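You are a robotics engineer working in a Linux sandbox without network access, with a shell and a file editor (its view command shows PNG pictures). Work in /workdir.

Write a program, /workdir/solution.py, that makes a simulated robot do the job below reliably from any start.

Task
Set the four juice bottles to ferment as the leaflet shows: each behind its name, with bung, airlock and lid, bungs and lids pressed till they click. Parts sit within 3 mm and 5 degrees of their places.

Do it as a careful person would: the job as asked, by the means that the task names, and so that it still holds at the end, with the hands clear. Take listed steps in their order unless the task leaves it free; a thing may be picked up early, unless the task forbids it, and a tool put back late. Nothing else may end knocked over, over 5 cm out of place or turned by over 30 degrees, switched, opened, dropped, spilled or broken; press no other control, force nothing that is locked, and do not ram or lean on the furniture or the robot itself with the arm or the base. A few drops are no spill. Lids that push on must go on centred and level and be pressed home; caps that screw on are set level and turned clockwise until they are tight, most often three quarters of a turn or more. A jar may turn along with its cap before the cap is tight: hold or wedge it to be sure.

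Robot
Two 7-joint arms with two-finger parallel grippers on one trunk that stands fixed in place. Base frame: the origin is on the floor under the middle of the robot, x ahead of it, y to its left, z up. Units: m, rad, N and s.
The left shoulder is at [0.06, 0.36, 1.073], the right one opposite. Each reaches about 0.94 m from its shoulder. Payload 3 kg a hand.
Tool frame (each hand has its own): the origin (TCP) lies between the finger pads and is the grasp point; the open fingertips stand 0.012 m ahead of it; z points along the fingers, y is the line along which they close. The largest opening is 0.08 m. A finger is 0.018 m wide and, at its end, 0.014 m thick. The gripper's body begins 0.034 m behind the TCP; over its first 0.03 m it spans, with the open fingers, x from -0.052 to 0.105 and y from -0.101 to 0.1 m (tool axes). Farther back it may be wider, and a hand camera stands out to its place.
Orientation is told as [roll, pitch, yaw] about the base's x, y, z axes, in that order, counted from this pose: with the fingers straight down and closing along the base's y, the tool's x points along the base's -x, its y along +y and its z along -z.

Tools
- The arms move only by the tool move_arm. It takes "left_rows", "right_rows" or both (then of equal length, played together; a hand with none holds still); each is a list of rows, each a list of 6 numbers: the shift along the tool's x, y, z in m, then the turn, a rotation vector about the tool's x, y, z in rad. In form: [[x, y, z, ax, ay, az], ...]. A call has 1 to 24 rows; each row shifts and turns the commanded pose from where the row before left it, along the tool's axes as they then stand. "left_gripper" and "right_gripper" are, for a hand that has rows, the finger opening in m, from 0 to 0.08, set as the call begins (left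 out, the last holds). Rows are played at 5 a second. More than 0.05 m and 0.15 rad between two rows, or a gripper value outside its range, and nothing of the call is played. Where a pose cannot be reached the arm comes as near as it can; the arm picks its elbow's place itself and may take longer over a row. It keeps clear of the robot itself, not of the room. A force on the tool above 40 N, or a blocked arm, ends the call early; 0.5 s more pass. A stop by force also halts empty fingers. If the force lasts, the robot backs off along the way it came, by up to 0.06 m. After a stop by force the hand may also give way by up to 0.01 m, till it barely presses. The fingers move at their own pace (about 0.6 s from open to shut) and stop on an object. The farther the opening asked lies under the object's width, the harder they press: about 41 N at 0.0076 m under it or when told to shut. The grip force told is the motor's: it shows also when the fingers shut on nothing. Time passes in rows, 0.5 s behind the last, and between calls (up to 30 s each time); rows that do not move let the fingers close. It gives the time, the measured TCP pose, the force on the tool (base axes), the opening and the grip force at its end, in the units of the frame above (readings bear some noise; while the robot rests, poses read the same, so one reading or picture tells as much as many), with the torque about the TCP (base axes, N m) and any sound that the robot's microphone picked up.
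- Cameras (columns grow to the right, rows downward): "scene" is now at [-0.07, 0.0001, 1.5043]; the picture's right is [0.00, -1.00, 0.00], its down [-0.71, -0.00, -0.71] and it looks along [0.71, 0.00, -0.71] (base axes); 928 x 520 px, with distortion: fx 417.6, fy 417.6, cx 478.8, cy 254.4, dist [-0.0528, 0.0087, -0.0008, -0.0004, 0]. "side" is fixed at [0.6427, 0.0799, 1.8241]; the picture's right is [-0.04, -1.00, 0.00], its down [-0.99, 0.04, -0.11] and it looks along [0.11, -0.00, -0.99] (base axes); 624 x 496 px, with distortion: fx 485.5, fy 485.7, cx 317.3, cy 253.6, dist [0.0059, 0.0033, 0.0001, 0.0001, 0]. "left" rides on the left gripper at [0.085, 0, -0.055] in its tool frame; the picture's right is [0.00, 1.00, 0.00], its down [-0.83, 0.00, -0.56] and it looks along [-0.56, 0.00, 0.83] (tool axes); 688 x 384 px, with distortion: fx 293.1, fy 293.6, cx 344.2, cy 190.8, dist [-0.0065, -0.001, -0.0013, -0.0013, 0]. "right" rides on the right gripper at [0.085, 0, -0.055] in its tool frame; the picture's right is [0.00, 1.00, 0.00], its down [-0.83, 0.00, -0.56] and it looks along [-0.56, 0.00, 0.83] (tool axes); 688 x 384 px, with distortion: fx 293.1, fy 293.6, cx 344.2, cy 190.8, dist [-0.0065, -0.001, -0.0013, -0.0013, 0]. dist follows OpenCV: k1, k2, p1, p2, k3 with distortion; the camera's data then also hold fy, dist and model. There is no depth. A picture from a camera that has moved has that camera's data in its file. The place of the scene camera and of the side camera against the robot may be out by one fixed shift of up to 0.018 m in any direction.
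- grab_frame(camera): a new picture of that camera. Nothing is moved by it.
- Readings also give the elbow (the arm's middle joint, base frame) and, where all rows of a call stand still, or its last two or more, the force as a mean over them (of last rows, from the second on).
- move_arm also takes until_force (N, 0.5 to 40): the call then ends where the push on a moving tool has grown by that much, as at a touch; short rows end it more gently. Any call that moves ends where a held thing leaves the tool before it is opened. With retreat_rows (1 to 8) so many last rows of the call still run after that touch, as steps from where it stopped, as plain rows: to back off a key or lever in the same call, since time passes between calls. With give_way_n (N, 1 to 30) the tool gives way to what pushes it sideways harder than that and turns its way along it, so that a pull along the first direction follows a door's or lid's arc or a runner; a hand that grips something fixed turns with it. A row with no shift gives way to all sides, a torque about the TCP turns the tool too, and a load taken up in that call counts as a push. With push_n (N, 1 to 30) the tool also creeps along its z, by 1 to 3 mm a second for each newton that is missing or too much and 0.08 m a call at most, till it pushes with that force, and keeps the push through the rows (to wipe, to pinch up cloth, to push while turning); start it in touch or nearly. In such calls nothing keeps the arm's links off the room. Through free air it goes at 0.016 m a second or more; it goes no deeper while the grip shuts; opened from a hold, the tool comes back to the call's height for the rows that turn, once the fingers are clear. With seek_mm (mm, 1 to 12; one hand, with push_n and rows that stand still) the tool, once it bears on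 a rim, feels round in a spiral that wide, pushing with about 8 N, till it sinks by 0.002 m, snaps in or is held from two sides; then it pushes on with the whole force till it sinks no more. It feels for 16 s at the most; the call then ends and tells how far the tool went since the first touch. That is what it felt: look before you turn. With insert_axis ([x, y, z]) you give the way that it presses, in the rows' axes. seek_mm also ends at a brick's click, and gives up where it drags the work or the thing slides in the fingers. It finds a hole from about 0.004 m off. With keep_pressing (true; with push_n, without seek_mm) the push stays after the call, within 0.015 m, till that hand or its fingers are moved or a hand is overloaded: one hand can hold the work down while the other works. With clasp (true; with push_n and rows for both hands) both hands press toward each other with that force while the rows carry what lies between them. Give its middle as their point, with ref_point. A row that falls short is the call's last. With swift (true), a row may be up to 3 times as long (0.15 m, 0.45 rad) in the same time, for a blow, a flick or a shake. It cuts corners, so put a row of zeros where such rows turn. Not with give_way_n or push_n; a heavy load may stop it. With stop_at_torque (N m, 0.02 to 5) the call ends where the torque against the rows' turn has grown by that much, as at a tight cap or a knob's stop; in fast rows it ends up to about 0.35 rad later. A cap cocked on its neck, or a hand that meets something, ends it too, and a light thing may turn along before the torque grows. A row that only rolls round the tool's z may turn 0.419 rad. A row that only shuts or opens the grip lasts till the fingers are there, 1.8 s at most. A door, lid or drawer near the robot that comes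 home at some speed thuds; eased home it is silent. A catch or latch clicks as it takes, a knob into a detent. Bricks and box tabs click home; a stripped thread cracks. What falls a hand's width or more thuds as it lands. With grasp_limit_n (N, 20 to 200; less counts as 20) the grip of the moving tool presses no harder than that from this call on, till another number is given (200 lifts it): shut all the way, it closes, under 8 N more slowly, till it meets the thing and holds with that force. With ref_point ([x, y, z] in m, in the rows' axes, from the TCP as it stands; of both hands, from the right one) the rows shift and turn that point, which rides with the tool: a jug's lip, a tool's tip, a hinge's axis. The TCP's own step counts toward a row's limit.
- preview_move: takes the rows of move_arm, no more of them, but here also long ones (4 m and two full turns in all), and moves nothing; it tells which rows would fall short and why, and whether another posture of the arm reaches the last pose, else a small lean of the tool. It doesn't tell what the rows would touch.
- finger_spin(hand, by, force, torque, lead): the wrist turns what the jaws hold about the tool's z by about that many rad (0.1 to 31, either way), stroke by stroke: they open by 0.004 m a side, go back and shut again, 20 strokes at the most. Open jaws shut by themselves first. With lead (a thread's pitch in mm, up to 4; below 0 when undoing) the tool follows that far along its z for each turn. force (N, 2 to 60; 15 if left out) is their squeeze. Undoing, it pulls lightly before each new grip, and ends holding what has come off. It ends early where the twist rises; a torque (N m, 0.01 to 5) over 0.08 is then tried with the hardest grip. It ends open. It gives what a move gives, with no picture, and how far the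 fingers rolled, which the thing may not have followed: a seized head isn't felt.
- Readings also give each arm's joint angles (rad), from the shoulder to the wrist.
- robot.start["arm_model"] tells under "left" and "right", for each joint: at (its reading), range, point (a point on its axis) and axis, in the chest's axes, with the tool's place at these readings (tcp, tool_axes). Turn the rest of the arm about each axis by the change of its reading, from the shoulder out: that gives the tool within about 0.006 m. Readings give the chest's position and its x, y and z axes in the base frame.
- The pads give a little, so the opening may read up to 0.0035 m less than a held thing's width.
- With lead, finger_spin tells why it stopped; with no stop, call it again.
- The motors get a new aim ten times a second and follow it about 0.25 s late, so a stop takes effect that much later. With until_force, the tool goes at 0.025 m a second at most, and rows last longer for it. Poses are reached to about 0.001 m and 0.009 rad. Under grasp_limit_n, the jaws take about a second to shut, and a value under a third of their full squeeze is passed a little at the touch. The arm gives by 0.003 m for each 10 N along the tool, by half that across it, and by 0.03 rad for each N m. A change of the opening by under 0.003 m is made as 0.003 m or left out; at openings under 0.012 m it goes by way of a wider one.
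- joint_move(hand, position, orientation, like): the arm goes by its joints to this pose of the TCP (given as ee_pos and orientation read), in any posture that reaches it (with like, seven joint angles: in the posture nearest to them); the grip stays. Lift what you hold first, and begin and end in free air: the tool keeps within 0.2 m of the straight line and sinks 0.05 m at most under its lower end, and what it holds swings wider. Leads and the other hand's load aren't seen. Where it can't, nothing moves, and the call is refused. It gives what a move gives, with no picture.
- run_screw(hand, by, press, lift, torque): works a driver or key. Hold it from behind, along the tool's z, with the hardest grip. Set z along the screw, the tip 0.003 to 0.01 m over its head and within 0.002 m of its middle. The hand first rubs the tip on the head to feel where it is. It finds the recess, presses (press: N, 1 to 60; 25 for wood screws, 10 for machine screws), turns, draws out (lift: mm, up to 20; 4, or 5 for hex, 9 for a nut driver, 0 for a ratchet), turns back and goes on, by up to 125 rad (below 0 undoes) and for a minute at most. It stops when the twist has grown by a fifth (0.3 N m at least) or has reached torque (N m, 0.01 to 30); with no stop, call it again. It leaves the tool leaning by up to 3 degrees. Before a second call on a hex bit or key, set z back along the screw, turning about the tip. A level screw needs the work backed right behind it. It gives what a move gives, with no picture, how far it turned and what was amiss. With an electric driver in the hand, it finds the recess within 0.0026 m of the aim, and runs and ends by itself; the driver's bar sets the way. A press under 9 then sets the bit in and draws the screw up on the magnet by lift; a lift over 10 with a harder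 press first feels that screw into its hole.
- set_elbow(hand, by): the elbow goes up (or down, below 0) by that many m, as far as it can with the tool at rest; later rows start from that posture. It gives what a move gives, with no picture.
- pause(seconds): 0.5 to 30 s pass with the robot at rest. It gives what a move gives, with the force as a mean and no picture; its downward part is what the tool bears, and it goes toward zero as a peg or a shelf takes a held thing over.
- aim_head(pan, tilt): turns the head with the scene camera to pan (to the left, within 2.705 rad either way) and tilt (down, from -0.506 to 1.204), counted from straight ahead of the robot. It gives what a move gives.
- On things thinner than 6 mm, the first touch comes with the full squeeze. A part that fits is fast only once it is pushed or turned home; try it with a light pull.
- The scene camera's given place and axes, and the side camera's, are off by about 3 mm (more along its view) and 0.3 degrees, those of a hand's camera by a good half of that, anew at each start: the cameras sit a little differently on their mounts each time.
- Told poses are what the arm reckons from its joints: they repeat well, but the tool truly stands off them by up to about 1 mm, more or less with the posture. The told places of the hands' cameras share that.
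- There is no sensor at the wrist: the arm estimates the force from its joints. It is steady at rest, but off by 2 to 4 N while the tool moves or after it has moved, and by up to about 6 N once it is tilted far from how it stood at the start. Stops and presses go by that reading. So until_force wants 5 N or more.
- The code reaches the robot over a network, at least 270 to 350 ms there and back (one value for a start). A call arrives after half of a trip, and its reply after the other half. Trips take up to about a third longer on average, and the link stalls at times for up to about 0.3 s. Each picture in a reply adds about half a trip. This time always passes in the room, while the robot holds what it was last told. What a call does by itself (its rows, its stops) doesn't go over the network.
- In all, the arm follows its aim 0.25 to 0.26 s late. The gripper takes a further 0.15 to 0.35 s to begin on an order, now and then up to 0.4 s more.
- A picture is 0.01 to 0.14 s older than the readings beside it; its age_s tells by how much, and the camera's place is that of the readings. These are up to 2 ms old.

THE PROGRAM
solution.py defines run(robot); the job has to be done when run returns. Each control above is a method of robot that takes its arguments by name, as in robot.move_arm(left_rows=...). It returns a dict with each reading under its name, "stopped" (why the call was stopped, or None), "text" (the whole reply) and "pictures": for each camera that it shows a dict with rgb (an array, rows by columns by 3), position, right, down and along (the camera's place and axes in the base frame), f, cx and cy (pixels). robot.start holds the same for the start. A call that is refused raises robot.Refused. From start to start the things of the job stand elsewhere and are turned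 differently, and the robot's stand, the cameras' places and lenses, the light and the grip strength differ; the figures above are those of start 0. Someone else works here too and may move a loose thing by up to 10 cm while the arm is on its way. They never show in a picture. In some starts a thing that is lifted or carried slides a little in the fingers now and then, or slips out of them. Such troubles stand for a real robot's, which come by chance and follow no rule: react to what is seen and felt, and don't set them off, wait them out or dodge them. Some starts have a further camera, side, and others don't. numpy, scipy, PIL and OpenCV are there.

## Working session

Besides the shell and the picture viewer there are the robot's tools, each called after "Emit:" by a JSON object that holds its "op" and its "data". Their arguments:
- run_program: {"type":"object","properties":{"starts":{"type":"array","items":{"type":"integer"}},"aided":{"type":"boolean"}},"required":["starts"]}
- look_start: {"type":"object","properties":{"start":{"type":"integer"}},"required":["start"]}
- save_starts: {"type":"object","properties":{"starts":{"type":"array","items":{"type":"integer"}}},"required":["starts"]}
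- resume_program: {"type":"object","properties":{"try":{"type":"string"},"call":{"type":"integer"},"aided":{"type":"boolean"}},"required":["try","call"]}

Start 0 reads:
clock: 0.0
left_ee_pos: [0.6507, 0.1615, 1.0698]
left_orientation: [0.0, -0.002, 0.0]
left_ft_force: [0.0, 0.0, 0.0]
left_torque: [0.0, 0.0, 0.0]
left_grip_width: 0.08
left_finger_force: 0.0
left_joint angles: [0.239, 0.229, 0.093, 1.773, -0.024, 1.14, 0.339]
left_elbow: [0.2052, 0.317, 1.362]
right_ee_pos: [0.5127, -0.2066, 1.0676]
right_orientation: [0.0, 0.0, 0.0]
right_ft_force: [0.0, 0.0, 0.0]
right_torque: [0.0, 0.0, 0.0]
right_grip_width: 0.08
right_finger_force: 0.0
right_joint angles: [0.202, -0.204, 0.12, 2.307, 0.028, 1.037, 0.305]
right_elbow: [0.074, -0.347, 1.399]
chest position: [-0.0, 0.0, 1.0727]
chest axes: [[1.0, 0.0, 0.0], [0.0, 1.0, 0.0], [0.0, 0.0, 1.0]]
head pan, tilt: [0.0, 0.785]
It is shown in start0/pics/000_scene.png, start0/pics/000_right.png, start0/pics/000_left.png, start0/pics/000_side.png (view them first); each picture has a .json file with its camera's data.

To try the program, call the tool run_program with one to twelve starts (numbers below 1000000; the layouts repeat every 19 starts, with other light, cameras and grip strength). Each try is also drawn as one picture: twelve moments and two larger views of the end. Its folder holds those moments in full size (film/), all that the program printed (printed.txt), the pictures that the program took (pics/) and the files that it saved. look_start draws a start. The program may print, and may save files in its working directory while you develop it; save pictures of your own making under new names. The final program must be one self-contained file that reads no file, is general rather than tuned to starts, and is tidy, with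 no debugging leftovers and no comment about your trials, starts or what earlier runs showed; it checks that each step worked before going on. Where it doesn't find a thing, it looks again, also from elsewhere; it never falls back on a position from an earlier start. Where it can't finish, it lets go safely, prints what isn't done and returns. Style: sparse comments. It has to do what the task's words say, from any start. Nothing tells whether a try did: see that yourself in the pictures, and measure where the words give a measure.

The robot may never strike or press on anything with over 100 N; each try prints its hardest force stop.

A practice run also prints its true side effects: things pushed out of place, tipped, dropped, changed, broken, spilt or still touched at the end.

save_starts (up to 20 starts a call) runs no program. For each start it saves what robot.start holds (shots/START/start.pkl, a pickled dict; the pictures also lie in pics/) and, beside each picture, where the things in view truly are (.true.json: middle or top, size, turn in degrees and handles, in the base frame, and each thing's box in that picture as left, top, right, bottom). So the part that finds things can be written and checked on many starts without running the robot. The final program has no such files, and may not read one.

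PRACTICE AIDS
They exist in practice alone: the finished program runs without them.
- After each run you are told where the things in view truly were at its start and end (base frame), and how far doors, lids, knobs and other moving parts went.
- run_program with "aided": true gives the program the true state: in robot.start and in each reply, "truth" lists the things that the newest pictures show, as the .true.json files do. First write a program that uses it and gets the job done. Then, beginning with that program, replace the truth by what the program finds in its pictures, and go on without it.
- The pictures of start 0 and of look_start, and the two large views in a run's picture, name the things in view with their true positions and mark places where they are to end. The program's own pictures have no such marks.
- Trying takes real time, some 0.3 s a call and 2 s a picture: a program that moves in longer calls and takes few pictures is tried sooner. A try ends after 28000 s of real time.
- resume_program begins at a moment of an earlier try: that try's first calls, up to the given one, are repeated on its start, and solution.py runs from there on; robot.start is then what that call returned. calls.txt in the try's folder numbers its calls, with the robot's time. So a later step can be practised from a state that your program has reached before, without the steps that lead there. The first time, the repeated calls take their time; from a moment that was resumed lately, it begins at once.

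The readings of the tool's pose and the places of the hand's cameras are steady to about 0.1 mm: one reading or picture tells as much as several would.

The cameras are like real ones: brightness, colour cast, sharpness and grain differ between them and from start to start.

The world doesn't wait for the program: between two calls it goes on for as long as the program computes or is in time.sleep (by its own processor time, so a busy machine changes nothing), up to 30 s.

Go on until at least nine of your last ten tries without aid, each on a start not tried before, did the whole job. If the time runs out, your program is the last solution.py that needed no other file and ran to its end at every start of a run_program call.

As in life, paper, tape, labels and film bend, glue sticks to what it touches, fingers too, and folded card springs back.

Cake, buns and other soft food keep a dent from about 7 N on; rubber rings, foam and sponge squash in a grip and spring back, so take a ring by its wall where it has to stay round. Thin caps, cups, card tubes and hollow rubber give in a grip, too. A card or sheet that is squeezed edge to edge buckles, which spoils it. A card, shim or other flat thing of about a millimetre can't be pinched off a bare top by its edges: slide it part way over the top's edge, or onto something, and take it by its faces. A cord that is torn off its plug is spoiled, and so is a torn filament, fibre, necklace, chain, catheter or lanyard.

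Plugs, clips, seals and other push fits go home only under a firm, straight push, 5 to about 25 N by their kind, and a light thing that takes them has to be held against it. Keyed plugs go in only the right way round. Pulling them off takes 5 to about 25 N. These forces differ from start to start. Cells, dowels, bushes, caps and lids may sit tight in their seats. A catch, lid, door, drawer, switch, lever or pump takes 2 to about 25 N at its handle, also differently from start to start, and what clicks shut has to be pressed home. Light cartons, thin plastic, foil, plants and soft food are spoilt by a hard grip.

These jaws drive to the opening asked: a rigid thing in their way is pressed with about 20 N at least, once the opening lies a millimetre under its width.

```bash
cd /workdir; ls -laR . | head -50; for f in start0/pics/*.json; do echo $f; cat $f; echo; done; nproc; free -g; python3 -c "import cv2, numpy, scipy; print(cv2.__version__, numpy.__version__, scipy.__version__)"
```

```text
.:
total 16
drwxr-xr-x  4 agent agent 4096 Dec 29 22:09 .
drwxr-xr-x 22 root  root  4096 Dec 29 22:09 ..
drwxr-xr-x  2 agent agent 4096 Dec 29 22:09 pics
drwxr-xr-x  3 agent agent 4096 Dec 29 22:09 start0

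./pics:
total 8
drwxr-xr-x 2 agent agent 4096 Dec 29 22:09 .
drwxr-xr-x 4 agent agent 4096 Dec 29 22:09 ..

./start0:
total 12
drwxr-xr-x 3 agent agent 4096 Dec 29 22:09 .
drwxr-xr-x 4 agent agent 4096 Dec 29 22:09 ..
drwxr-xr-x 2 agent agent 4096 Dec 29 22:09 pics

./start0/pics:
total 1948
drwxr-xr-x 2 agent agent   4096 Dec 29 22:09 .
drwxr-xr-x 3 agent agent   4096 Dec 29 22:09 ..
-rw-r--r-- 1 agent agent    273 Jan  1  1970 000_left.json
-rw-r--r-- 1 agent agent 374271 Jan  1  1970 000_left.png
-rw-r--r-- 1 agent agent    274 Jan  1  1970 000_right.json
-rw-r--r-- 1 agent agent 418876 Jan  1  1970 000_right.png
-rw-r--r-- 1 agent agent    274 Jan  1  1970 000_scene.json
-rw-r--r-- 1 agent agent 693227 Jan  1  1970 000_scene.png
-rw-r--r-- 1 agent agent    276 Jan  1  1970 000_side.json
-rw-r--r-- 1 agent agent 472512 Jan  1  1970 000_side.png
start0/pics/000_left.json
{"position": [0.5665, 0.1613, 1.1249], "right": [0.0009, 1.0, 0.0013], "down": [0.8264, -0.0015, 0.563], "along": [0.563, 0.0006, -0.8264], "f": 293.1, "cx": 344.2, "cy": 190.8, "fy": 293.6, "dist": [-0.0065, -0.001, -0.0013, -0.0013, 0], "model": "radial", "age_s": 0.048}
start0/pics/000_right.json
{"position": [0.428, -0.2058, 1.1238], "right": [0.0005, 1.0, 0.0009], "down": [0.8271, -0.001, 0.5621], "along": [0.5621, 0.0005, -0.8271], "f": 293.1, "cx": 344.2, "cy": 190.8, "fy": 293.6, "dist": [-0.0065, -0.001, -0.0013, -0.0013, 0], "model": "radial", "age_s": 0.029}
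start0/pics/000_scene.json
{"position": [-0.07, 0.0001, 1.5043], "right": [0.0002, -1.0, 0.0], "down": [-0.7068, -0.0001, -0.7074], "along": [0.7074, 0.0001, -0.7068], "f": 417.6, "cx": 478.8, "cy": 254.4, "fy": 417.6, "dist": [-0.0528, 0.0087, -0.0008, -0.0004, 0], "model": "radial", "age_s": 0.015}
start0/pics/000_side.json
{"position": [0.6427, 0.0799, 1.8241], "right": [-0.0363, -0.9993, 0.0], "down": [-0.9937, 0.0361, -0.1058], "along": [0.1057, -0.0038, -0.9944], "f": 485.5, "cx": 317.3, "cy": 253.6, "fy": 485.7, "dist": [0.0059, 0.0033, 0.0001, 0.0001, 0], "model": "radial", "age_s": 0.026}
2
               total        used        free      shared  buff/cache   available
Mem:               3           0           3           0           0           3
Swap:              0           0           0
4.12.0 2.3.5 1.16.1
```

View /workdir/start0/pics/000_scene.png

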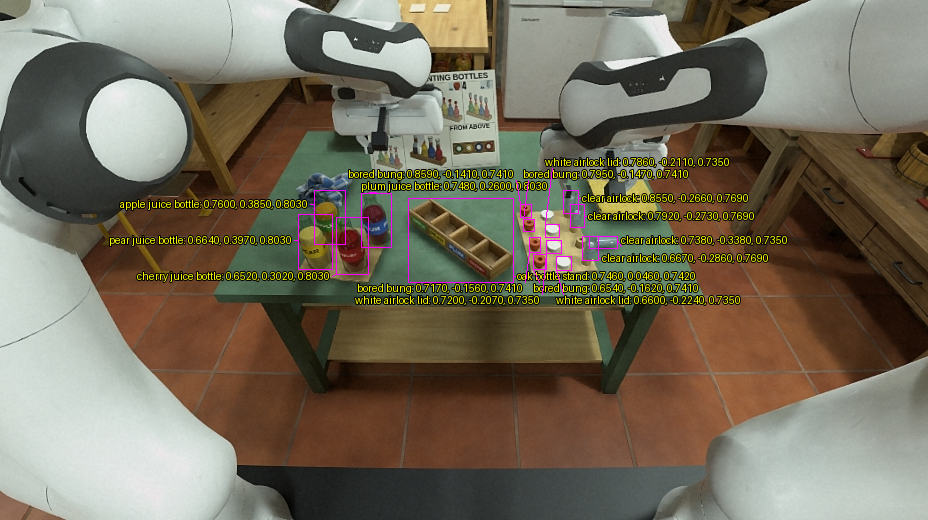

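View /workdir/start0/pics/000_side.png

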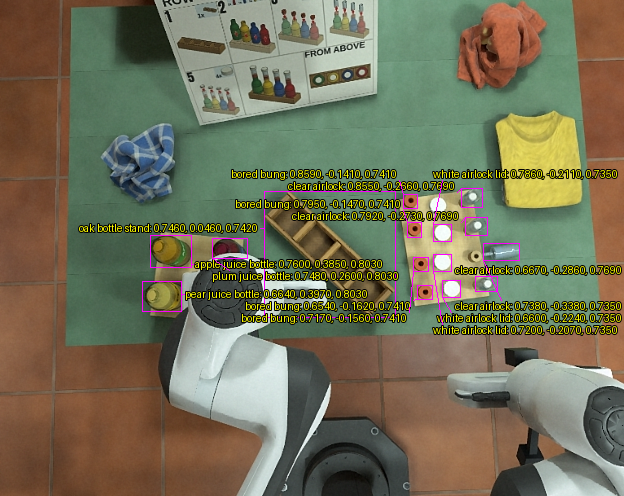

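View /workdir/start0/pics/000_left.png

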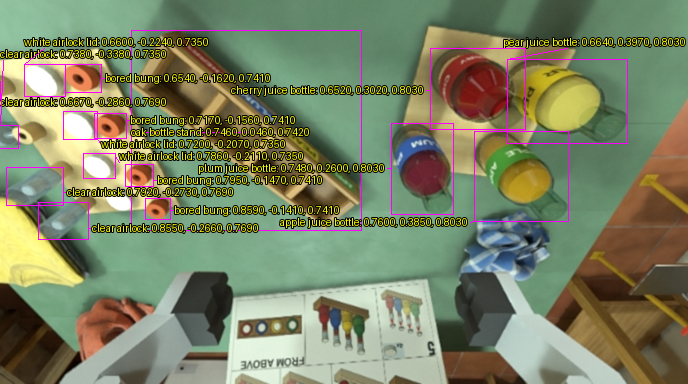

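View /workdir/start0/pics/000_right.png

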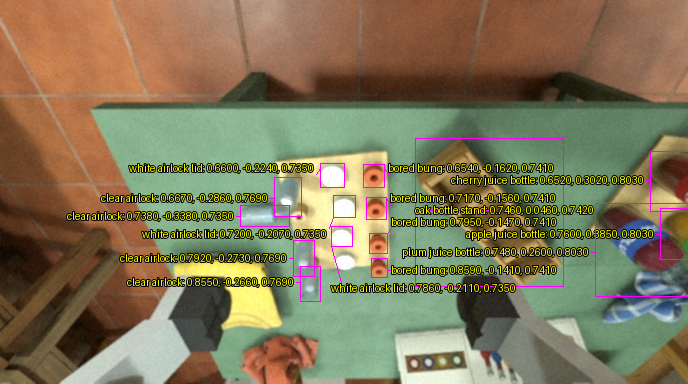

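Emit:
{"op": "save_starts", "data": {"starts": [0,1,2,3,4,5,6,7,8,9,10,11,12,13,14,15,16,17,18]}}

```text
shots/0: start.pkl, pics/000_scene.true.json, pics/000_right.true.json, pics/000_left.true.json, pics/000_side.true.json
shots/1: start.pkl, pics/000_scene.true.json, pics/000_right.true.json, pics/000_left.true.json, pics/000_side.true.json
shots/2: start.pkl, pics/000_scene.true.json, pics/000_right.true.json, pics/000_left.true.json, pics/000_side.true.json
shots/3: start.pkl, pics/000_scene.true.json, pics/000_right.true.json, pics/000_left.true.json, pics/000_side.true.json
shots/4: start.pkl, pics/000_scene.true.json, pics/000_right.true.json, pics/000_left.true.json, pics/000_side.true.json
shots/5: start.pkl, pics/000_scene.true.json, pics/000_right.true.json, pics/000_left.true.json, pics/000_side.true.json
shots/6: start.pkl, pics/000_scene.true.json, pics/000_right.true.json, pics/000_left.true.json, pics/000_side.true.json
shots/7: start.pkl, pics/000_scene.true.json, pics/000_right.true.json, pics/000_left.true.json, pics/000_side.true.json
shots/8: start.pkl, pics/000_scene.true.json, pics/000_right.true.json, pics/000_left.true.json, pics/000_side.true.json
shots/9: start.pkl, pics/000_scene.true.json, pics/000_right.true.json, pics/000_left.true.json, pics/000_side.true.json
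shots/10: start.pkl, pics/000_scene.true.json, pics/000_right.true.json, pics/000_left.true.json, pics/000_side.true.json
shots/11: start.pkl, pics/000_scene.true.json, pics/000_right.true.json, pics/000_left.true.json, pics/000_side.true.json
shots/12: start.pkl, pics/000_scene.true.json, pics/000_right.true.json, pics/000_left.true.json, pics/000_side.true.json
shots/13: start.pkl, pics/000_scene.true.json, pics/000_right.true.json, pics/000_left.true.json, pics/000_side.true.json
shots/14: start.pkl, pics/000_scene.true.json, pics/000_right.true.json, pics/000_left.true.json, pics/000_side.true.json
shots/15: start.pkl, pics/000_scene.true.json, pics/000_right.true.json, pics/000_left.true.json, pics/000_side.true.json
shots/16: start.pkl, pics/000_scene.true.json, pics/000_right.true.json, pics/000_left.true.json, pics/000_side.true.json
shots/17: start.pkl, pics/000_scene.true.json, pics/000_right.true.json, pics/000_left.true.json, pics/000_side.true.json
shots/18: start.pkl, pics/000_scene.true.json, pics/000_right.true.json, pics/000_left.true.json, pics/000_side.true.json
```

```bash
cd /workdir; ls -la shots/0 shots/0/pics; cat shots/0/pics/000_side.true.json; echo; python3 -c "
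import pickle
d=pickle.load(open('shots/0/start.pkl','rb'))
for k,v in d.items():
    if k=='pictures':
        for c,p in v.items(): print(c,{a:(b if a!='rgb' else b.shape) for a,b in p.items()})
    else: print(k,':',v)
"
```

```text
shots/0:
total 3888
drwxr-xr-x  3 agent agent    4096 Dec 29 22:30 .
drwxr-xr-x 21 agent agent    4096 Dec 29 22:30 ..
drwxr-xr-x  2 agent agent    4096 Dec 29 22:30 pics
-rw-r--r--  1 agent agent 3966862 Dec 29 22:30 start.pkl

shots/0/pics:
total 1956
drwxr-xr-x 2 agent agent   4096 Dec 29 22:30 .
drwxr-xr-x 3 agent agent   4096 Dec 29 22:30 ..
-rw-r--r-- 1 agent agent    273 Jan  1  1970 000_left.json
-rw-r--r-- 1 agent agent 360592 Jan  1  1970 000_left.png
-rw-r--r-- 1 agent agent   2807 Jan  1  1970 000_left.true.json
-rw-r--r-- 1 agent agent    274 Jan  1  1970 000_right.json
-rw-r--r-- 1 agent agent 420079 Jan  1  1970 000_right.png
-rw-r--r-- 1 agent agent   2801 Jan  1  1970 000_right.true.json
-rw-r--r-- 1 agent agent    274 Jan  1  1970 000_scene.json
-rw-r--r-- 1 agent agent 702400 Jan  1  1970 000_scene.png
-rw-r--r-- 1 agent agent   2830 Jan  1  1970 000_scene.true.json
-rw-r--r-- 1 agent agent    276 Jan  1  1970 000_side.json
-rw-r--r-- 1 agent agent 470608 Jan  1  1970 000_side.png
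-rw-r--r-- 1 agent agent   2801 Jan  1  1970 000_side.true.json
{"time_s": 0.0, "things": [{"name": "oak bottle stand", "centre": [0.746, 0.046, 0.742], "size": [0.318, 0.082, 0.045], "yaw": -135.0, "tilt": 0, "foot_top_z": [0.72, 0.765], "box": [264, 191, 395, 317]}, {"name": "apple juice bottle", "centre": [0.76, 0.385, 0.803], "size": [0.06, 0.06, 0.15], "yaw": -97.0, "tilt": 0, "foot_top_z": [0.728, 0.878], "box": [150, 235, 191, 267]}, {"name": "clear airlock", "centre": [0.667, -0.286, 0.769], "size": [0.03, 0.029, 0.078], "yaw": -84.0, "tilt": 0, "foot_top_z": [0.73, 0.808], "box": [475, 276, 497, 291]}, {"name": "pear juice bottle", "centre": [0.664, 0.397, 0.803], "size": [0.06, 0.06, 0.15], "yaw": -97.0, "tilt": 0, "foot_top_z": [0.728, 0.878], "box": [142, 281, 181, 311]}, {"name": "clear airlock", "centre": [0.738, -0.338, 0.735], "size": [0.03, 0.029, 0.078], "yaw": 7.0, "tilt": 90, "foot_top_z": [0.72, 0.749], "box": [483, 243, 519, 260]}, {"name": "plum juice bottle", "centre": [0.748, 0.26, 0.803], "size": [0.06, 0.06, 0.15], "yaw": -104.0, "tilt": 0, "foot_top_z": [0.728, 0.878], "box": [212, 238, 247, 258]}, {"name": "clear airlock", "centre": [0.792, -0.273, 0.769], "size": [0.03, 0.029, 0.078], "yaw": -84.0, "tilt": 0, "foot_top_z": [0.73, 0.808], "box": [465, 217, 487, 235]}, {"name": "cherry juice bottle", "centre": [0.652, 0.302, 0.803], "size": [0.06, 0.06, 0.15], "yaw": -97.0, "tilt": 0, "foot_top_z": [0.728, 0.878]}, {"name": "clear airlock", "centre": [0.855, -0.266, 0.769], "size": [0.03, 0.029, 0.078], "yaw": -84.0, "tilt": 0, "foot_top_z": [0.73, 0.808], "box": [461, 188, 482, 207]}, {"name": "bored bung", "centre": [0.654, -0.162, 0.741], "size": [0.03, 0.029, 0.026], "yaw": -84.0, "tilt": 0, "foot_top_z": [0.728, 0.754], "box": [417, 285,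 432, 299]}, {"name": "white airlock lid", "centre": [0.66, -0.224, 0.735], "size": [0.037, 0.037, 0.013], "yaw": -84.0, "tilt": 0, "foot_top_z": [0.728, 0.741], "box": [442, 280, 460, 297]}, {"name": "bored bung", "centre": [0.717, -0.156, 0.741], "size": [0.03, 0.029, 0.026], "yaw": -84.0, "tilt": 0, "foot_top_z": [0.728, 0.754], "box": [413, 257, 428, 271]}, {"name": "white airlock lid", "centre": [0.72, -0.207, 0.735], "size": [0.037, 0.037, 0.013], "yaw": -9.0, "tilt": 0, "foot_top_z": [0.728, 0.741], "box": [433, 254, 451, 271]}, {"name": "bored bung", "centre": [0.795, -0.147, 0.741], "size": [0.03, 0.029, 0.026], "yaw": 37.0, "tilt": 0, "foot_top_z": [0.728, 0.754], "box": [407, 222, 421, 237]}, {"name": "white airlock lid", "centre": [0.786, -0.211, 0.735], "size": [0.037, 0.037, 0.013], "yaw": -84.0, "tilt": 0, "foot_top_z": [0.728, 0.741], "box": [433, 224, 451, 241]}, {"name": "bored bung", "centre": [0.859, -0.141, 0.741], "size": [0.03, 0.029, 0.026], "yaw": -61.0, "tilt": 0, "foot_top_z": [0.728, 0.754], "box": [403, 194, 417, 208]}]}
stopped : None
text : clock: 0.0
left_ee_pos: [0.6507, 0.1615, 1.0698]
left_orientation: [0.0, -0.002, 0.0]
left_ft_force: [0.0, 0.0, 0.0]
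left_torque: [0.0, 0.0, 0.0]
left_grip_width: 0.08
left_finger_force: 0.0
left_joint angles: [0.239, 0.229, 0.093, 1.773, -0.024, 1.14, 0.339]
left_elbow: [0.2052, 0.317, 1.362]
right_ee_pos: [0.5127, -0.2066, 1.0676]
right_orientation: [0.0, 0.0, 0.0]
right_ft_force: [0.0, 0.0, 0.0]
right_torque: [0.0, 0.0, 0.0]
right_grip_width: 0.08
right_finger_force: 0.0
right_joint angles: [0.202, -0.204, 0.12, 2.307, 0.028, 1.037, 0.305]
right_elbow: [0.074, -0.347, 1.399]
chest position: [-0.0, 0.0, 1.0727]
chest axes: [[1.0, 0.0, 0.0], [0.0, 1.0, 0.0], [0.0, 0.0, 1.0]]
head pan, tilt: [0.0, 0.785]
clock : 0.0
left_ee_pos : [0.6507, 0.1615, 1.0698]
left_orientation : [0.0, -0.002, 0.0]
left_ft_force : [0.0, 0.0, 0.0]
left_torque : [0.0, 0.0, 0.0]
left_grip_width : 0.08
left_finger_force : 0.0
left_joint angles : [0.239, 0.229, 0.093, 1.773, -0.024, 1.14, 0.339]
left_elbow : [0.2052, 0.317, 1.362]
right_ee_pos : [0.5127, -0.2066, 1.0676]
right_orientation : [0.0, 0.0, 0.0]
right_ft_force : [0.0, 0.0, 0.0]
right_torque : [0.0, 0.0, 0.0]
right_grip_width : 0.08
right_finger_force : 0.0
right_joint angles : [0.202, -0.204, 0.12, 2.307, 0.028, 1.037, 0.305]
right_elbow : [0.074, -0.347, 1.399]
chest position : [-0.0, 0.0, 1.0727]
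chest axes : [[1.0, 0.0, 0.0], [0.0, 1.0, 0.0], [0.0, 0.0, 1.0]]
head pan, tilt : [0.0, 0.785]
scene {'position': array([-7.0000e-02,  1.0000e-04,  1.5043e+00]), 'right': array([ 2.e-04, -1.e+00,  0.e+00]), 'down': array([-7.068e-01, -1.000e-04, -7.074e-01]), 'along': array([ 7.074e-01,  1.000e-04, -7.068e-01]), 'f': 417.6, 'cx': 478.8, 'cy': 254.4, 'fy': 417.6, 'dist': array([-0.0528,  0.0087, -0.0008, -0.0004,  0.    ]), 'model': 'radial', 'age_s': 0.015, 'rgb': (520, 928, 3)}
right {'position': array([ 0.428 , -0.2058,  1.1238]), 'right': array([5.e-04, 1.e+00, 9.e-04]), 'down': array([ 0.8271, -0.001 ,  0.5621]), 'along': array([ 5.621e-01,  5.000e-04, -8.271e-01]), 'f': 293.1, 'cx': 344.2, 'cy': 190.8, 'fy': 293.6, 'dist': array([-0.0065, -0.001 , -0.0013, -0.0013,  0.    ]), 'model': 'radial', 'age_s': 0.029, 'rgb': (384, 688, 3)}
left {'position': array([0.5665, 0.1613, 1.1249]), 'right': array([9.0e-04, 1.0e+00, 1.3e-03]), 'down': array([ 0.8264, -0.0015,  0.563 ]), 'along': array([ 5.630e-01,  6.000e-04, -8.264e-01]), 'f': 293.1, 'cx': 344.2, 'cy': 190.8, 'fy': 293.6, 'dist': array([-0.0065, -0.001 , -0.0013, -0.0013,  0.    ]), 'model': 'radial', 'age_s': 0.048, 'rgb': (384, 688, 3)}
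side {'position': array([0.6427, 0.0799, 1.8241]), 'right': array([-0.0363, -0.9993,  0.    ]), 'down': array([-0.9937,  0.0361, -0.1058]), 'along': array([ 0.1057, -0.0038, -0.9944]), 'f': 485.5, 'cx': 317.3, 'cy': 253.6, 'fy': 485.7, 'dist': array([0.0059, 0.0033, 0.0001, 0.0001, 0.    ]), 'model': 'radial', 'age_s': 0.026, 'rgb': (496, 624, 3)}
arm_model : {'left': {'at': [0.23998, 0.22846, 0.09215, 1.7736, -0.02374, 1.13953, 0.33912], 'range': [[-2.86234, 2.86234], [-1.72788, 1.72788], [-2.86234, 2.86234], [0.10472, 3.03687], [-2.86234, 2.86234], [-0.57596, 3.12414], [-3.64774, 2.07694]], 'point': [[0.06, 0.36, 0.0], [0.06, 0.36, 0.0], [0.1295, 0.343, 0.3078], [0.2054, 0.3166, 0.2892], [0.5676, 0.1908, 0.2039], [0.5676, 0.1908, 0.2039], [0.6507, 0.1615, 0.097]], 'axis': [[0.0, 0.0, -1.0], [0.2376, 0.9714, 0.0], [-0.22, 0.0538, -0.974], [0.3238, 0.9459, -0.0209], [-0.857, 0.3025, 0.4172], [0.3332, 0.9429, 0.0007], [-0.0011, -0.0003, 1.0]], 'slides': [False, False, False, False, False, False, False], 'tcp': [0.6508, 0.1615, -0.003], 'tool_axes': [[-1.0, 0.0006, -0.0011], [0.0006, 1.0, 0.0003], [0.0011, 0.0003, -1.0]]}, 'right': {'at': [0.20176, -0.20385, 0.1199, 2.30767, 0.02775, 1.03655, 0.30543], 'range': [[-2.86234, 2.86234], [-1.72788, 1.72788], [-2.86234, 2.86234], [0.10472, 3.03687], [-2.86234, 2.86234], [-0.57596, 3.12414], [-3.64774, 2.07694]], 'point': [[0.06, -0.36, 0.0], [0.06, -0.36, 0.0], [-0.0027, -0.3728, 0.3095], [0.074, -0.3471, 0.326], [0.4286, -0.233, 0.2015], [0.4286, -0.233, 0.2015], [0.5125, -0.2066, 0.0945]], 'axis': [[0.0, 0.0, 1.0], [-0.2004, 0.9797, 0.0], [-0.1983, -0.0406, 0.9793], [-0.3138, 0.9492, -0.0242], [0.8209, 0.2584, -0.5092], [-0.3004, 0.9538, -0.0003], [0.0, -0.0003, -1.0]], 'slides': [False, False, False, False, False, False, False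], 'tcp': [0.5125, -0.2066, -0.0055], 'tool_axes': [[-1.0, 0.0003, 0.0], [0.0003, 1.0, -0.0003], [0.0, -0.0003, -1.0]]}}
```

```bash
cd /workdir; mkdir -p dev; cat > dev/v.py <<'E'
import sys, cv2, numpy as np
# usage: v.py src x0 y0 x1 y1 scale out
src=sys.argv[1]; x0,y0,x1,y1=map(int,sys.argv[2:6]); s=float(sys.argv[6]); out=sys.argv[7]
im=cv2.imread(src)[y0:y1,x0:x1]
cv2.imwrite(out,cv2.resize(im,None,fx=s,fy=s,interpolation=cv2.INTER_CUBIC))
E
python3 dev/v.py shots/0/pics/000_scene.png 280 60 660 310 4 dev/a.png
python3 dev/v.py shots/0/pics/000_side.png 130 0 560 330 3.5 dev/b.png
python3 - <<'E'
import json,glob
for s in range(19):
    th={}
    for f in glob.glob(f'/workdir/shots/{s}/pics/*.true.json'):
        for t in json.load(open(f))['things']:
            th[(t['name'],tuple(t['centre']))]=t
    print('==',s,len(th))
    for k in sorted(th):
        t=th[k]
        if 'lid' in t['name'] or 'bung' in t['name']:
            if t['tilt']==0: continue
        print('  ',t['name'],t['centre'],t['size'],t['yaw'],t['tilt'],t['foot_top_z'], {a:b for a,b in t.items() if a not in ('name','centre','size','yaw','tilt','foot_top_z','box')} or '')
E
```

```text
== 0 16
   apple juice bottle [0.76, 0.385, 0.803] [0.06, 0.06, 0.15] -97.0 0 [0.728, 0.878] 
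   cherry juice bottle [0.652, 0.302, 0.803] [0.06, 0.06, 0.15] -97.0 0 [0.728, 0.878] 
   clear airlock [0.667, -0.286, 0.769] [0.03, 0.029, 0.078] -84.0 0 [0.73, 0.808] 
   clear airlock [0.738, -0.338, 0.735] [0.03, 0.029, 0.078] 7.0 90 [0.72, 0.749] 
   clear airlock [0.792, -0.273, 0.769] [0.03, 0.029, 0.078] -84.0 0 [0.73, 0.808] 
   clear airlock [0.855, -0.266, 0.769] [0.03, 0.029, 0.078] -84.0 0 [0.73, 0.808] 
   oak bottle stand [0.746, 0.046, 0.742] [0.318, 0.082, 0.045] -135.0 0 [0.72, 0.765] 
   pear juice bottle [0.664, 0.397, 0.803] [0.06, 0.06, 0.15] -97.0 0 [0.728, 0.878] 
   plum juice bottle [0.748, 0.26, 0.803] [0.06, 0.06, 0.15] -104.0 0 [0.728, 0.878] 
== 1 16
   apple juice bottle [0.675, 0.352, 0.803] [0.06, 0.06, 0.15] -88.0 0 [0.728, 0.878] 
   cherry juice bottle [0.582, 0.253, 0.803] [0.06, 0.06, 0.15] -88.0 0 [0.728, 0.878] 
   clear airlock [0.617, -0.347, 0.769] [0.03, 0.029, 0.078] -90.0 0 [0.73, 0.808] 
   clear airlock [0.685, -0.413, 0.735] [0.03, 0.029, 0.078] 39.0 90 [0.717, 0.753] 
   clear airlock [0.744, -0.347, 0.769] [0.03, 0.029, 0.078] -90.0 0 [0.73, 0.808] 
   clear airlock [0.806, -0.347, 0.769] [0.03, 0.029, 0.078] -90.0 0 [0.73, 0.808] 
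   oak bottle stand [0.717, -0.031, 0.742] [0.318, 0.082, 0.045] -30.0 0 [0.72, 0.765] 
   pear juice bottle [0.579, 0.349, 0.803] [0.06, 0.06, 0.15] -88.0 0 [0.728, 0.878] 
   plum juice bottle [0.695, 0.246, 0.803] [0.06, 0.06, 0.15] 170.0 0 [0.728, 0.878] 
== 2 16
   apple juice bottle [0.677, 0.303, 0.803] [0.06, 0.06, 0.15] -88.0 0 [0.728, 0.878] 
   cherry juice bottle [0.584, 0.204, 0.803] [0.06, 0.06, 0.15] -88.0 0 [0.728, 0.878] 
   clear airlock [0.605, -0.387, 0.769] [0.03, 0.029, 0.078] -89.0 0 [0.73, 0.808] 
   clear airlock [0.668, -0.386, 0.769] [0.03, 0.029, 0.078] -89.0 0 [0.73, 0.808] 
   clear airlock [0.731, -0.385, 0.769] [0.03, 0.029, 0.078] -89.0 0 [0.73, 0.808] 
   clear airlock [0.794, -0.384, 0.769] [0.03, 0.029, 0.078] -89.0 0 [0.73, 0.808] 
   oak bottle stand [0.717, 0.028, 0.742] [0.318, 0.082, 0.045] 0.0 0 [0.72, 0.765] 
   pear juice bottle [0.564, 0.314, 0.803] [0.06, 0.06, 0.15] -1.0 0 [0.728, 0.878] 
   plum juice bottle [0.68, 0.207, 0.803] [0.06, 0.06, 0.15] -88.0 0 [0.728, 0.878] 
== 3 16
   apple juice bottle [0.749, 0.359, 0.803] [0.06, 0.06, 0.15] -99.0 0 [0.728, 0.878] 
   cherry juice bottle [0.643, 0.269, 0.803] [0.06, 0.06, 0.15] -165.0 0 [0.728, 0.878] 
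   clear airlock [0.603, -0.276, 0.769] [0.03, 0.029, 0.078] -93.0 0 [0.73, 0.808] 
   clear airlock [0.666, -0.279, 0.769] [0.03, 0.029, 0.078] -93.0 0 [0.73, 0.808] 
   clear airlock [0.729, -0.282, 0.769] [0.03, 0.029, 0.078] -93.0 0 [0.73, 0.808] 
   clear airlock [0.792, -0.285, 0.769] [0.03, 0.029, 0.078] -93.0 0 [0.73, 0.808] 
   oak bottle stand [0.72, 0.031, 0.742] [0.318, 0.082, 0.045] 143.0 0 [0.72, 0.765] 
   pear juice bottle [0.655, 0.373, 0.803] [0.06, 0.06, 0.15] -99.0 0 [0.728, 0.878] 
   plum juice bottle [0.735, 0.264, 0.803] [0.06, 0.06, 0.15] -99.0 0 [0.728, 0.878] 
== 4 16
   apple juice bottle [0.693, 0.318, 0.803] [0.06, 0.06, 0.15] -81.0 0 [0.728, 0.878] 
   cherry juice bottle [0.612, 0.209, 0.803] [0.06, 0.06, 0.15] -81.0 0 [0.728, 0.878] 
   clear airlock [0.61, -0.336, 0.769] [0.03, 0.029, 0.078] -87.0 0 [0.73, 0.808] 
   clear airlock [0.673, -0.333, 0.769] [0.03, 0.029, 0.078] -87.0 0 [0.73, 0.808] 
   clear airlock [0.736, -0.329, 0.769] [0.03, 0.029, 0.078] -87.0 0 [0.73, 0.808] 
   clear airlock [0.799, -0.326, 0.769] [0.03, 0.029, 0.078] -87.0 0 [0.73, 0.808] 
   oak bottle stand [0.691, 0.002, 0.742] [0.318, 0.082, 0.045] 167.0 0 [0.72, 0.765] 
   pear juice bottle [0.598, 0.304, 0.803] [0.06, 0.06, 0.15] -81.0 0 [0.728, 0.878] 
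   plum juice bottle [0.707, 0.223, 0.803] [0.06, 0.06, 0.15] -81.0 0 [0.728, 0.878] 
== 5 16
   apple juice bottle [0.757, 0.3, 0.803] [0.06, 0.06, 0.15] 4.0 0 [0.728, 0.878] 
   cherry juice bottle [0.624, 0.21, 0.803] [0.06, 0.06, 0.15] -103.0 0 [0.728, 0.878] 
   clear airlock [0.618, -0.397, 0.769] [0.03, 0.029, 0.078] -90.0 0 [0.73, 0.808] 
   clear airlock [0.681, -0.397, 0.769] [0.03, 0.029, 0.078] -90.0 0 [0.73, 0.808] 
   clear airlock [0.744, -0.397, 0.769] [0.03, 0.029, 0.078] -90.0 0 [0.73, 0.808] 
   clear airlock [0.807, -0.397, 0.769] [0.03, 0.029, 0.078] -90.0 0 [0.73, 0.808] 
   oak bottle stand [0.729, -0.111, 0.742] [0.318, 0.082, 0.045] -6.0 0 [0.72, 0.765] 
   pear juice bottle [0.645, 0.304, 0.803] [0.06, 0.06, 0.15] -103.0 0 [0.728, 0.878] 
   plum juice bottle [0.718, 0.189, 0.803] [0.06, 0.06, 0.15] -103.0 0 [0.728, 0.878] 
== 6 16
   apple juice bottle [0.793, 0.388, 0.803] [0.06, 0.06, 0.15] -79.0 0 [0.728, 0.878] 
   cherry juice bottle [0.717, 0.276, 0.803] [0.06, 0.06, 0.15] -79.0 0 [0.728, 0.878] 
   clear airlock [0.667, -0.297, 0.769] [0.03, 0.029, 0.078] -90.0 0 [0.73, 0.808] 
   clear airlock [0.73, -0.297, 0.769] [0.03, 0.029, 0.078] -90.0 0 [0.73, 0.808] 
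   clear airlock [0.794, -0.297, 0.769] [0.03, 0.029, 0.078] -90.0 0 [0.73, 0.808] 
   clear airlock [0.856, -0.297, 0.769] [0.03, 0.029, 0.078] -90.0 0 [0.73, 0.808] 
   oak bottle stand [0.783, 0.037, 0.742] [0.318, 0.082, 0.045] -124.0 0 [0.72, 0.765] 
   pear juice bottle [0.704, 0.355, 0.803] [0.06, 0.06, 0.15] -176.0 0 [0.728, 0.878] 
   plum juice bottle [0.811, 0.294, 0.803] [0.06, 0.06, 0.15] -79.0 0 [0.728, 0.878] 
== 7 16
   apple juice bottle [0.797, 0.269, 0.803] [0.06, 0.06, 0.15] -108.0 0 [0.728, 0.878] 
   cherry juice bottle [0.676, 0.208, 0.803] [0.06, 0.06, 0.15] -108.0 0 [0.728, 0.878] 
   clear airlock [0.639, -0.378, 0.769] [0.03, 0.029, 0.078] -95.0 0 [0.73, 0.808] 
   clear airlock [0.702, -0.383, 0.769] [0.03, 0.029, 0.078] -95.0 0 [0.73, 0.808] 
   clear airlock [0.764, -0.388, 0.769] [0.03, 0.029, 0.078] -95.0 0 [0.73, 0.808] 
   clear airlock [0.827, -0.394, 0.769] [0.03, 0.029, 0.078] -95.0 0 [0.73, 0.808] 
   oak bottle stand [0.779, -0.053, 0.742] [0.318, 0.082, 0.045] -20.0 0 [0.72, 0.765] 
   pear juice bottle [0.705, 0.299, 0.803] [0.06, 0.06, 0.15] -108.0 0 [0.728, 0.878] 
   plum juice bottle [0.767, 0.178, 0.803] [0.06, 0.06, 0.15] -108.0 0 [0.728, 0.878] 
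== 8 16
   apple juice bottle [0.715, 0.36, 0.803] [0.06, 0.06, 0.15] -84.0 0 [0.728, 0.878] 
   cherry juice bottle [0.63, 0.254, 0.803] [0.06, 0.06, 0.15] -84.0 0 [0.728, 0.878] 
   clear airlock [0.598, -0.332, 0.769] [0.03, 0.029, 0.078] -87.0 0 [0.73, 0.808] 
   clear airlock [0.681, -0.385, 0.735] [0.03, 0.029, 0.078] -158.0 90 [0.72, 0.749] 
   clear airlock [0.724, -0.325, 0.769] [0.03, 0.029, 0.078] -87.0 0 [0.73, 0.808] 
   clear airlock [0.787, -0.322, 0.769] [0.03, 0.029, 0.078] -87.0 0 [0.73, 0.808] 
   oak bottle stand [0.739, 0.071, 0.742] [0.318, 0.082, 0.045] 0.0 0 [0.72, 0.765] 
   pear juice bottle [0.62, 0.35, 0.803] [0.06, 0.06, 0.15] -84.0 0 [0.728, 0.878] 
   plum juice bottle [0.718, 0.259, 0.803] [0.06, 0.06, 0.15] 50.0 0 [0.728, 0.878] 
== 9 16
   apple juice bottle [0.726, 0.421, 0.803] [0.06, 0.06, 0.15] -104.0 0 [0.728, 0.878] 
   cherry juice bottle [0.61, 0.352, 0.803] [0.06, 0.06, 0.15] -104.0 0 [0.728, 0.878] 
   clear airlock [0.617, -0.247, 0.769] [0.03, 0.029, 0.078] -90.0 0 [0.73, 0.808] 
   clear airlock [0.68, -0.247, 0.769] [0.03, 0.029, 0.078] -90.0 0 [0.73, 0.808] 
   clear airlock [0.743, -0.247, 0.769] [0.03, 0.029, 0.078] -90.0 0 [0.73, 0.808] 
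   clear airlock [0.806, -0.247, 0.769] [0.03, 0.029, 0.078] -90.0 0 [0.73, 0.808] 
   oak bottle stand [0.663, 0.085, 0.742] [0.318, 0.082, 0.045] 107.0 0 [0.72, 0.765] 
   pear juice bottle [0.633, 0.445, 0.803] [0.06, 0.06, 0.15] -104.0 0 [0.728, 0.878] 
   plum juice bottle [0.703, 0.328, 0.803] [0.06, 0.06, 0.15] -104.0 0 [0.728, 0.878] 
== 10 16
   apple juice bottle [0.736, 0.358, 0.803] [0.06, 0.06, 0.15] 137.0 0 [0.728, 0.878] 
   cherry juice bottle [0.669, 0.215, 0.803] [0.06, 0.06, 0.15] -74.0 0 [0.728, 0.878] 
   clear airlock [0.619, -0.34, 0.769] [0.03, 0.029, 0.078] -91.0 0 [0.73, 0.808] 
   clear airlock [0.682, -0.341, 0.769] [0.03, 0.029, 0.078] -91.0 0 [0.73, 0.808] 
   clear airlock [0.745, -0.342, 0.769] [0.03, 0.029, 0.078] -91.0 0 [0.73, 0.808] 
   clear airlock [0.808, -0.342, 0.769] [0.03, 0.029, 0.078] -91.0 0 [0.73, 0.808] 
   oak bottle stand [0.699, -0.002, 0.742] [0.318, 0.082, 0.045] -8.0 0 [0.72, 0.765] 
   pear juice bottle [0.643, 0.307, 0.803] [0.06, 0.06, 0.15] -74.0 0 [0.728, 0.878] 
   plum juice bottle [0.761, 0.241, 0.803] [0.06, 0.06, 0.15] -74.0 0 [0.728, 0.878] 
== 11 16
   apple juice bottle [0.699, 0.401, 0.803] [0.06, 0.06, 0.15] -83.0 0 [0.728, 0.878] 
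   cherry juice bottle [0.603, 0.298, 0.803] [0.06, 0.06, 0.15] 103.0 0 [0.728, 0.878] 
   clear airlock [0.605, -0.284, 0.769] [0.03, 0.029, 0.078] -90.0 0 [0.73, 0.808] 
   clear airlock [0.668, -0.285, 0.769] [0.03, 0.029, 0.078] -90.0 0 [0.73, 0.808] 
   clear airlock [0.731, -0.286, 0.769] [0.03, 0.029, 0.078] -90.0 0 [0.73, 0.808] 
   clear airlock [0.794, -0.286, 0.769] [0.03, 0.029, 0.078] -90.0 0 [0.73, 0.808] 
   oak bottle stand [0.73, 0.163, 0.742] [0.318, 0.082, 0.045] 175.0 0 [0.72, 0.765] 
   pear juice bottle [0.585, 0.384, 0.803] [0.06, 0.06, 0.15] 140.0 0 [0.728, 0.878] 
   plum juice bottle [0.711, 0.305, 0.803] [0.06, 0.06, 0.15] -83.0 0 [0.728, 0.878] 
== 12 16
   apple juice bottle [0.736, 0.409, 0.803] [0.06, 0.06, 0.15] -59.0 0 [0.728, 0.878] 
   cherry juice bottle [0.679, 0.279, 0.803] [0.06, 0.06, 0.15] -72.0 0 [0.728, 0.878] 
   clear airlock [0.714, -0.242, 0.743] [0.03, 0.029, 0.078] -179.0 90 [0.728, 0.758] 
   clear airlock [0.731, -0.297, 0.769] [0.03, 0.029, 0.078] -90.0 0 [0.73, 0.808] 
   clear airlock [0.794, -0.297, 0.769] [0.03, 0.029, 0.078] -90.0 0 [0.73, 0.808] 
   clear airlock [0.857, -0.297, 0.769] [0.03, 0.029, 0.078] -90.0 0 [0.73, 0.808] 
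   oak bottle stand [0.755, 0.041, 0.742] [0.318, 0.082, 0.045] -157.0 0 [0.72, 0.765] 
   pear juice bottle [0.649, 0.37, 0.803] [0.06, 0.06, 0.15] -72.0 0 [0.728, 0.878] 
   plum juice bottle [0.77, 0.309, 0.803] [0.06, 0.06, 0.15] -72.0 0 [0.728, 0.878] 
== 13 16
   apple juice bottle [0.743, 0.291, 0.803] [0.06, 0.06, 0.15] -93.0 0 [0.728, 0.878] 
   cherry juice bottle [0.626, 0.187, 0.803] [0.06, 0.06, 0.15] 132.0 0 [0.728, 0.878] 
   clear airlock [0.569, -0.359, 0.735] [0.03, 0.029, 0.078] -129.0 90 [0.717, 0.753] 
   clear airlock [0.681, -0.397, 0.769] [0.03, 0.029, 0.078] -90.0 0 [0.73, 0.808] 
   clear airlock [0.744, -0.397, 0.769] [0.03, 0.029, 0.078] -90.0 0 [0.73, 0.808] 
   clear airlock [0.807, -0.397, 0.769] [0.03, 0.029, 0.078] -90.0 0 [0.73, 0.808] 
   oak bottle stand [0.685, -0.087, 0.742] [0.318, 0.082, 0.045] 40.0 0 [0.72, 0.765] 
   pear juice bottle [0.647, 0.297, 0.803] [0.06, 0.06, 0.15] -93.0 0 [0.728, 0.878] 
   plum juice bottle [0.737, 0.195, 0.803] [0.06, 0.06, 0.15] -93.0 0 [0.728, 0.878] 
== 14 16
   apple juice bottle [0.792, 0.322, 0.803] [0.06, 0.06, 0.15] -167.0 0 [0.728, 0.878] 
   cherry juice bottle [0.685, 0.236, 0.803] [0.06, 0.06, 0.15] -87.0 0 [0.728, 0.878] 
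   clear airlock [0.665, -0.329, 0.769] [0.03, 0.029, 0.078] -93.0 0 [0.73, 0.808] 
   clear airlock [0.728, -0.332, 0.769] [0.03, 0.029, 0.078] -93.0 0 [0.73, 0.808] 
   clear airlock [0.791, -0.335, 0.769] [0.03, 0.029, 0.078] -93.0 0 [0.73, 0.808] 
   clear airlock [0.854, -0.338, 0.769] [0.03, 0.029, 0.078] -93.0 0 [0.73, 0.808] 
   oak bottle stand [0.761, 0.0, 0.742] [0.318, 0.082, 0.045] -107.0 0 [0.72, 0.765] 
   pear juice bottle [0.68, 0.332, 0.803] [0.06, 0.06, 0.15] -87.0 0 [0.728, 0.878] 
   plum juice bottle [0.78, 0.24, 0.803] [0.06, 0.06, 0.15] -87.0 0 [0.728, 0.878] 
== 15 16
   apple juice bottle [0.787, 0.256, 0.803] [0.06, 0.06, 0.15] -1.0 0 [0.728, 0.878] 
   cherry juice bottle [0.646, 0.208, 0.803] [0.06, 0.06, 0.15] -112.0 0 [0.728, 0.878] 
   clear airlock [0.647, -0.393, 0.769] [0.03, 0.029, 0.078] -89.0 0 [0.73, 0.808] 
   clear airlock [0.71, -0.392, 0.769] [0.03, 0.029, 0.078] -89.0 0 [0.73, 0.808] 
   clear airlock [0.773, -0.391, 0.769] [0.03, 0.029, 0.078] -89.0 0 [0.73, 0.808] 
   clear airlock [0.836, -0.39, 0.769] [0.03, 0.029, 0.078] -89.0 0 [0.73, 0.808] 
   oak bottle stand [0.75, -0.117, 0.742] [0.318, 0.082, 0.045] 19.0 0 [0.72, 0.765] 
   pear juice bottle [0.683, 0.296, 0.803] [0.06, 0.06, 0.15] -112.0 0 [0.728, 0.878] 
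   plum juice bottle [0.714, 0.158, 0.803] [0.06, 0.06, 0.15] -97.0 0 [0.728, 0.878] 
== 16 16
   apple juice bottle [0.755, 0.405, 0.803] [0.06, 0.06, 0.15] -78.0 0 [0.728, 0.878] 
   cherry juice bottle [0.694, 0.285, 0.803] [0.06, 0.06, 0.15] -151.0 0 [0.728, 0.878] 
   clear airlock [0.641, -0.276, 0.769] [0.03, 0.029, 0.078] -92.0 0 [0.73, 0.808] 
   clear airlock [0.68, -0.323, 0.735] [0.03, 0.029, 0.078] 157.0 90 [0.715, 0.754] 
   clear airlock [0.767, -0.28, 0.769] [0.03, 0.029, 0.078] -92.0 0 [0.73, 0.808] 
   clear airlock [0.83, -0.282, 0.769] [0.03, 0.029, 0.078] -92.0 0 [0.73, 0.808] 
   oak bottle stand [0.731, 0.049, 0.742] [0.318, 0.082, 0.045] 42.0 0 [0.72, 0.765] 
   pear juice bottle [0.661, 0.386, 0.803] [0.06, 0.06, 0.15] -78.0 0 [0.728, 0.878] 
   plum juice bottle [0.774, 0.311, 0.803] [0.06, 0.06, 0.15] -78.0 0 [0.728, 0.878] 
== 17 16
   apple juice bottle [0.702, 0.423, 0.803] [0.06, 0.06, 0.15] -77.0 0 [0.728, 0.878] 
   cherry juice bottle [0.631, 0.307, 0.803] [0.06, 0.06, 0.15] -77.0 0 [0.728, 0.878] 
   clear airlock [0.617, -0.247, 0.769] [0.03, 0.029, 0.078] -90.0 0 [0.73, 0.808] 
   clear airlock [0.68, -0.247, 0.769] [0.03, 0.029, 0.078] -90.0 0 [0.73, 0.808] 
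   clear airlock [0.744, -0.247, 0.769] [0.03, 0.029, 0.078] -90.0 0 [0.73, 0.808] 
   clear airlock [0.806, -0.247, 0.769] [0.03, 0.029, 0.078] -90.0 0 [0.73, 0.808] 
   oak bottle stand [0.736, 0.069, 0.742] [0.318, 0.082, 0.045] -136.0 0 [0.72, 0.765] 
   pear juice bottle [0.609, 0.401, 0.803] [0.06, 0.06, 0.15] -77.0 0 [0.728, 0.878] 
   plum juice bottle [0.713, 0.337, 0.803] [0.06, 0.06, 0.15] 125.0 0 [0.728, 0.878] 
== 18 16
   apple juice bottle [0.69, 0.394, 0.803] [0.06, 0.06, 0.15] 67.0 0 [0.728, 0.878] 
   cherry juice bottle [0.589, 0.31, 0.803] [0.06, 0.06, 0.15] -87.0 0 [0.728, 0.878] 
   clear airlock [0.618, -0.297, 0.769] [0.03, 0.029, 0.078] -90.0 0 [0.73, 0.808] 
   clear airlock [0.681, -0.297, 0.769] [0.03, 0.029, 0.078] -90.0 0 [0.73, 0.808] 
   clear airlock [0.718, -0.341, 0.735] [0.03, 0.029, 0.078] 153.0 90 [0.717, 0.753] 
   clear airlock [0.807, -0.297, 0.769] [0.03, 0.029, 0.078] -90.0 0 [0.73, 0.808] 
   oak bottle stand [0.703, 0.092, 0.742] [0.318, 0.082, 0.045] 164.0 0 [0.72, 0.765] 
   pear juice bottle [0.584, 0.406, 0.803] [0.06, 0.06, 0.15] -87.0 0 [0.728, 0.878] 
   plum juice bottle [0.693, 0.299, 0.803] [0.06, 0.06, 0.15] -180.0 0 [0.728, 0.878] 
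```

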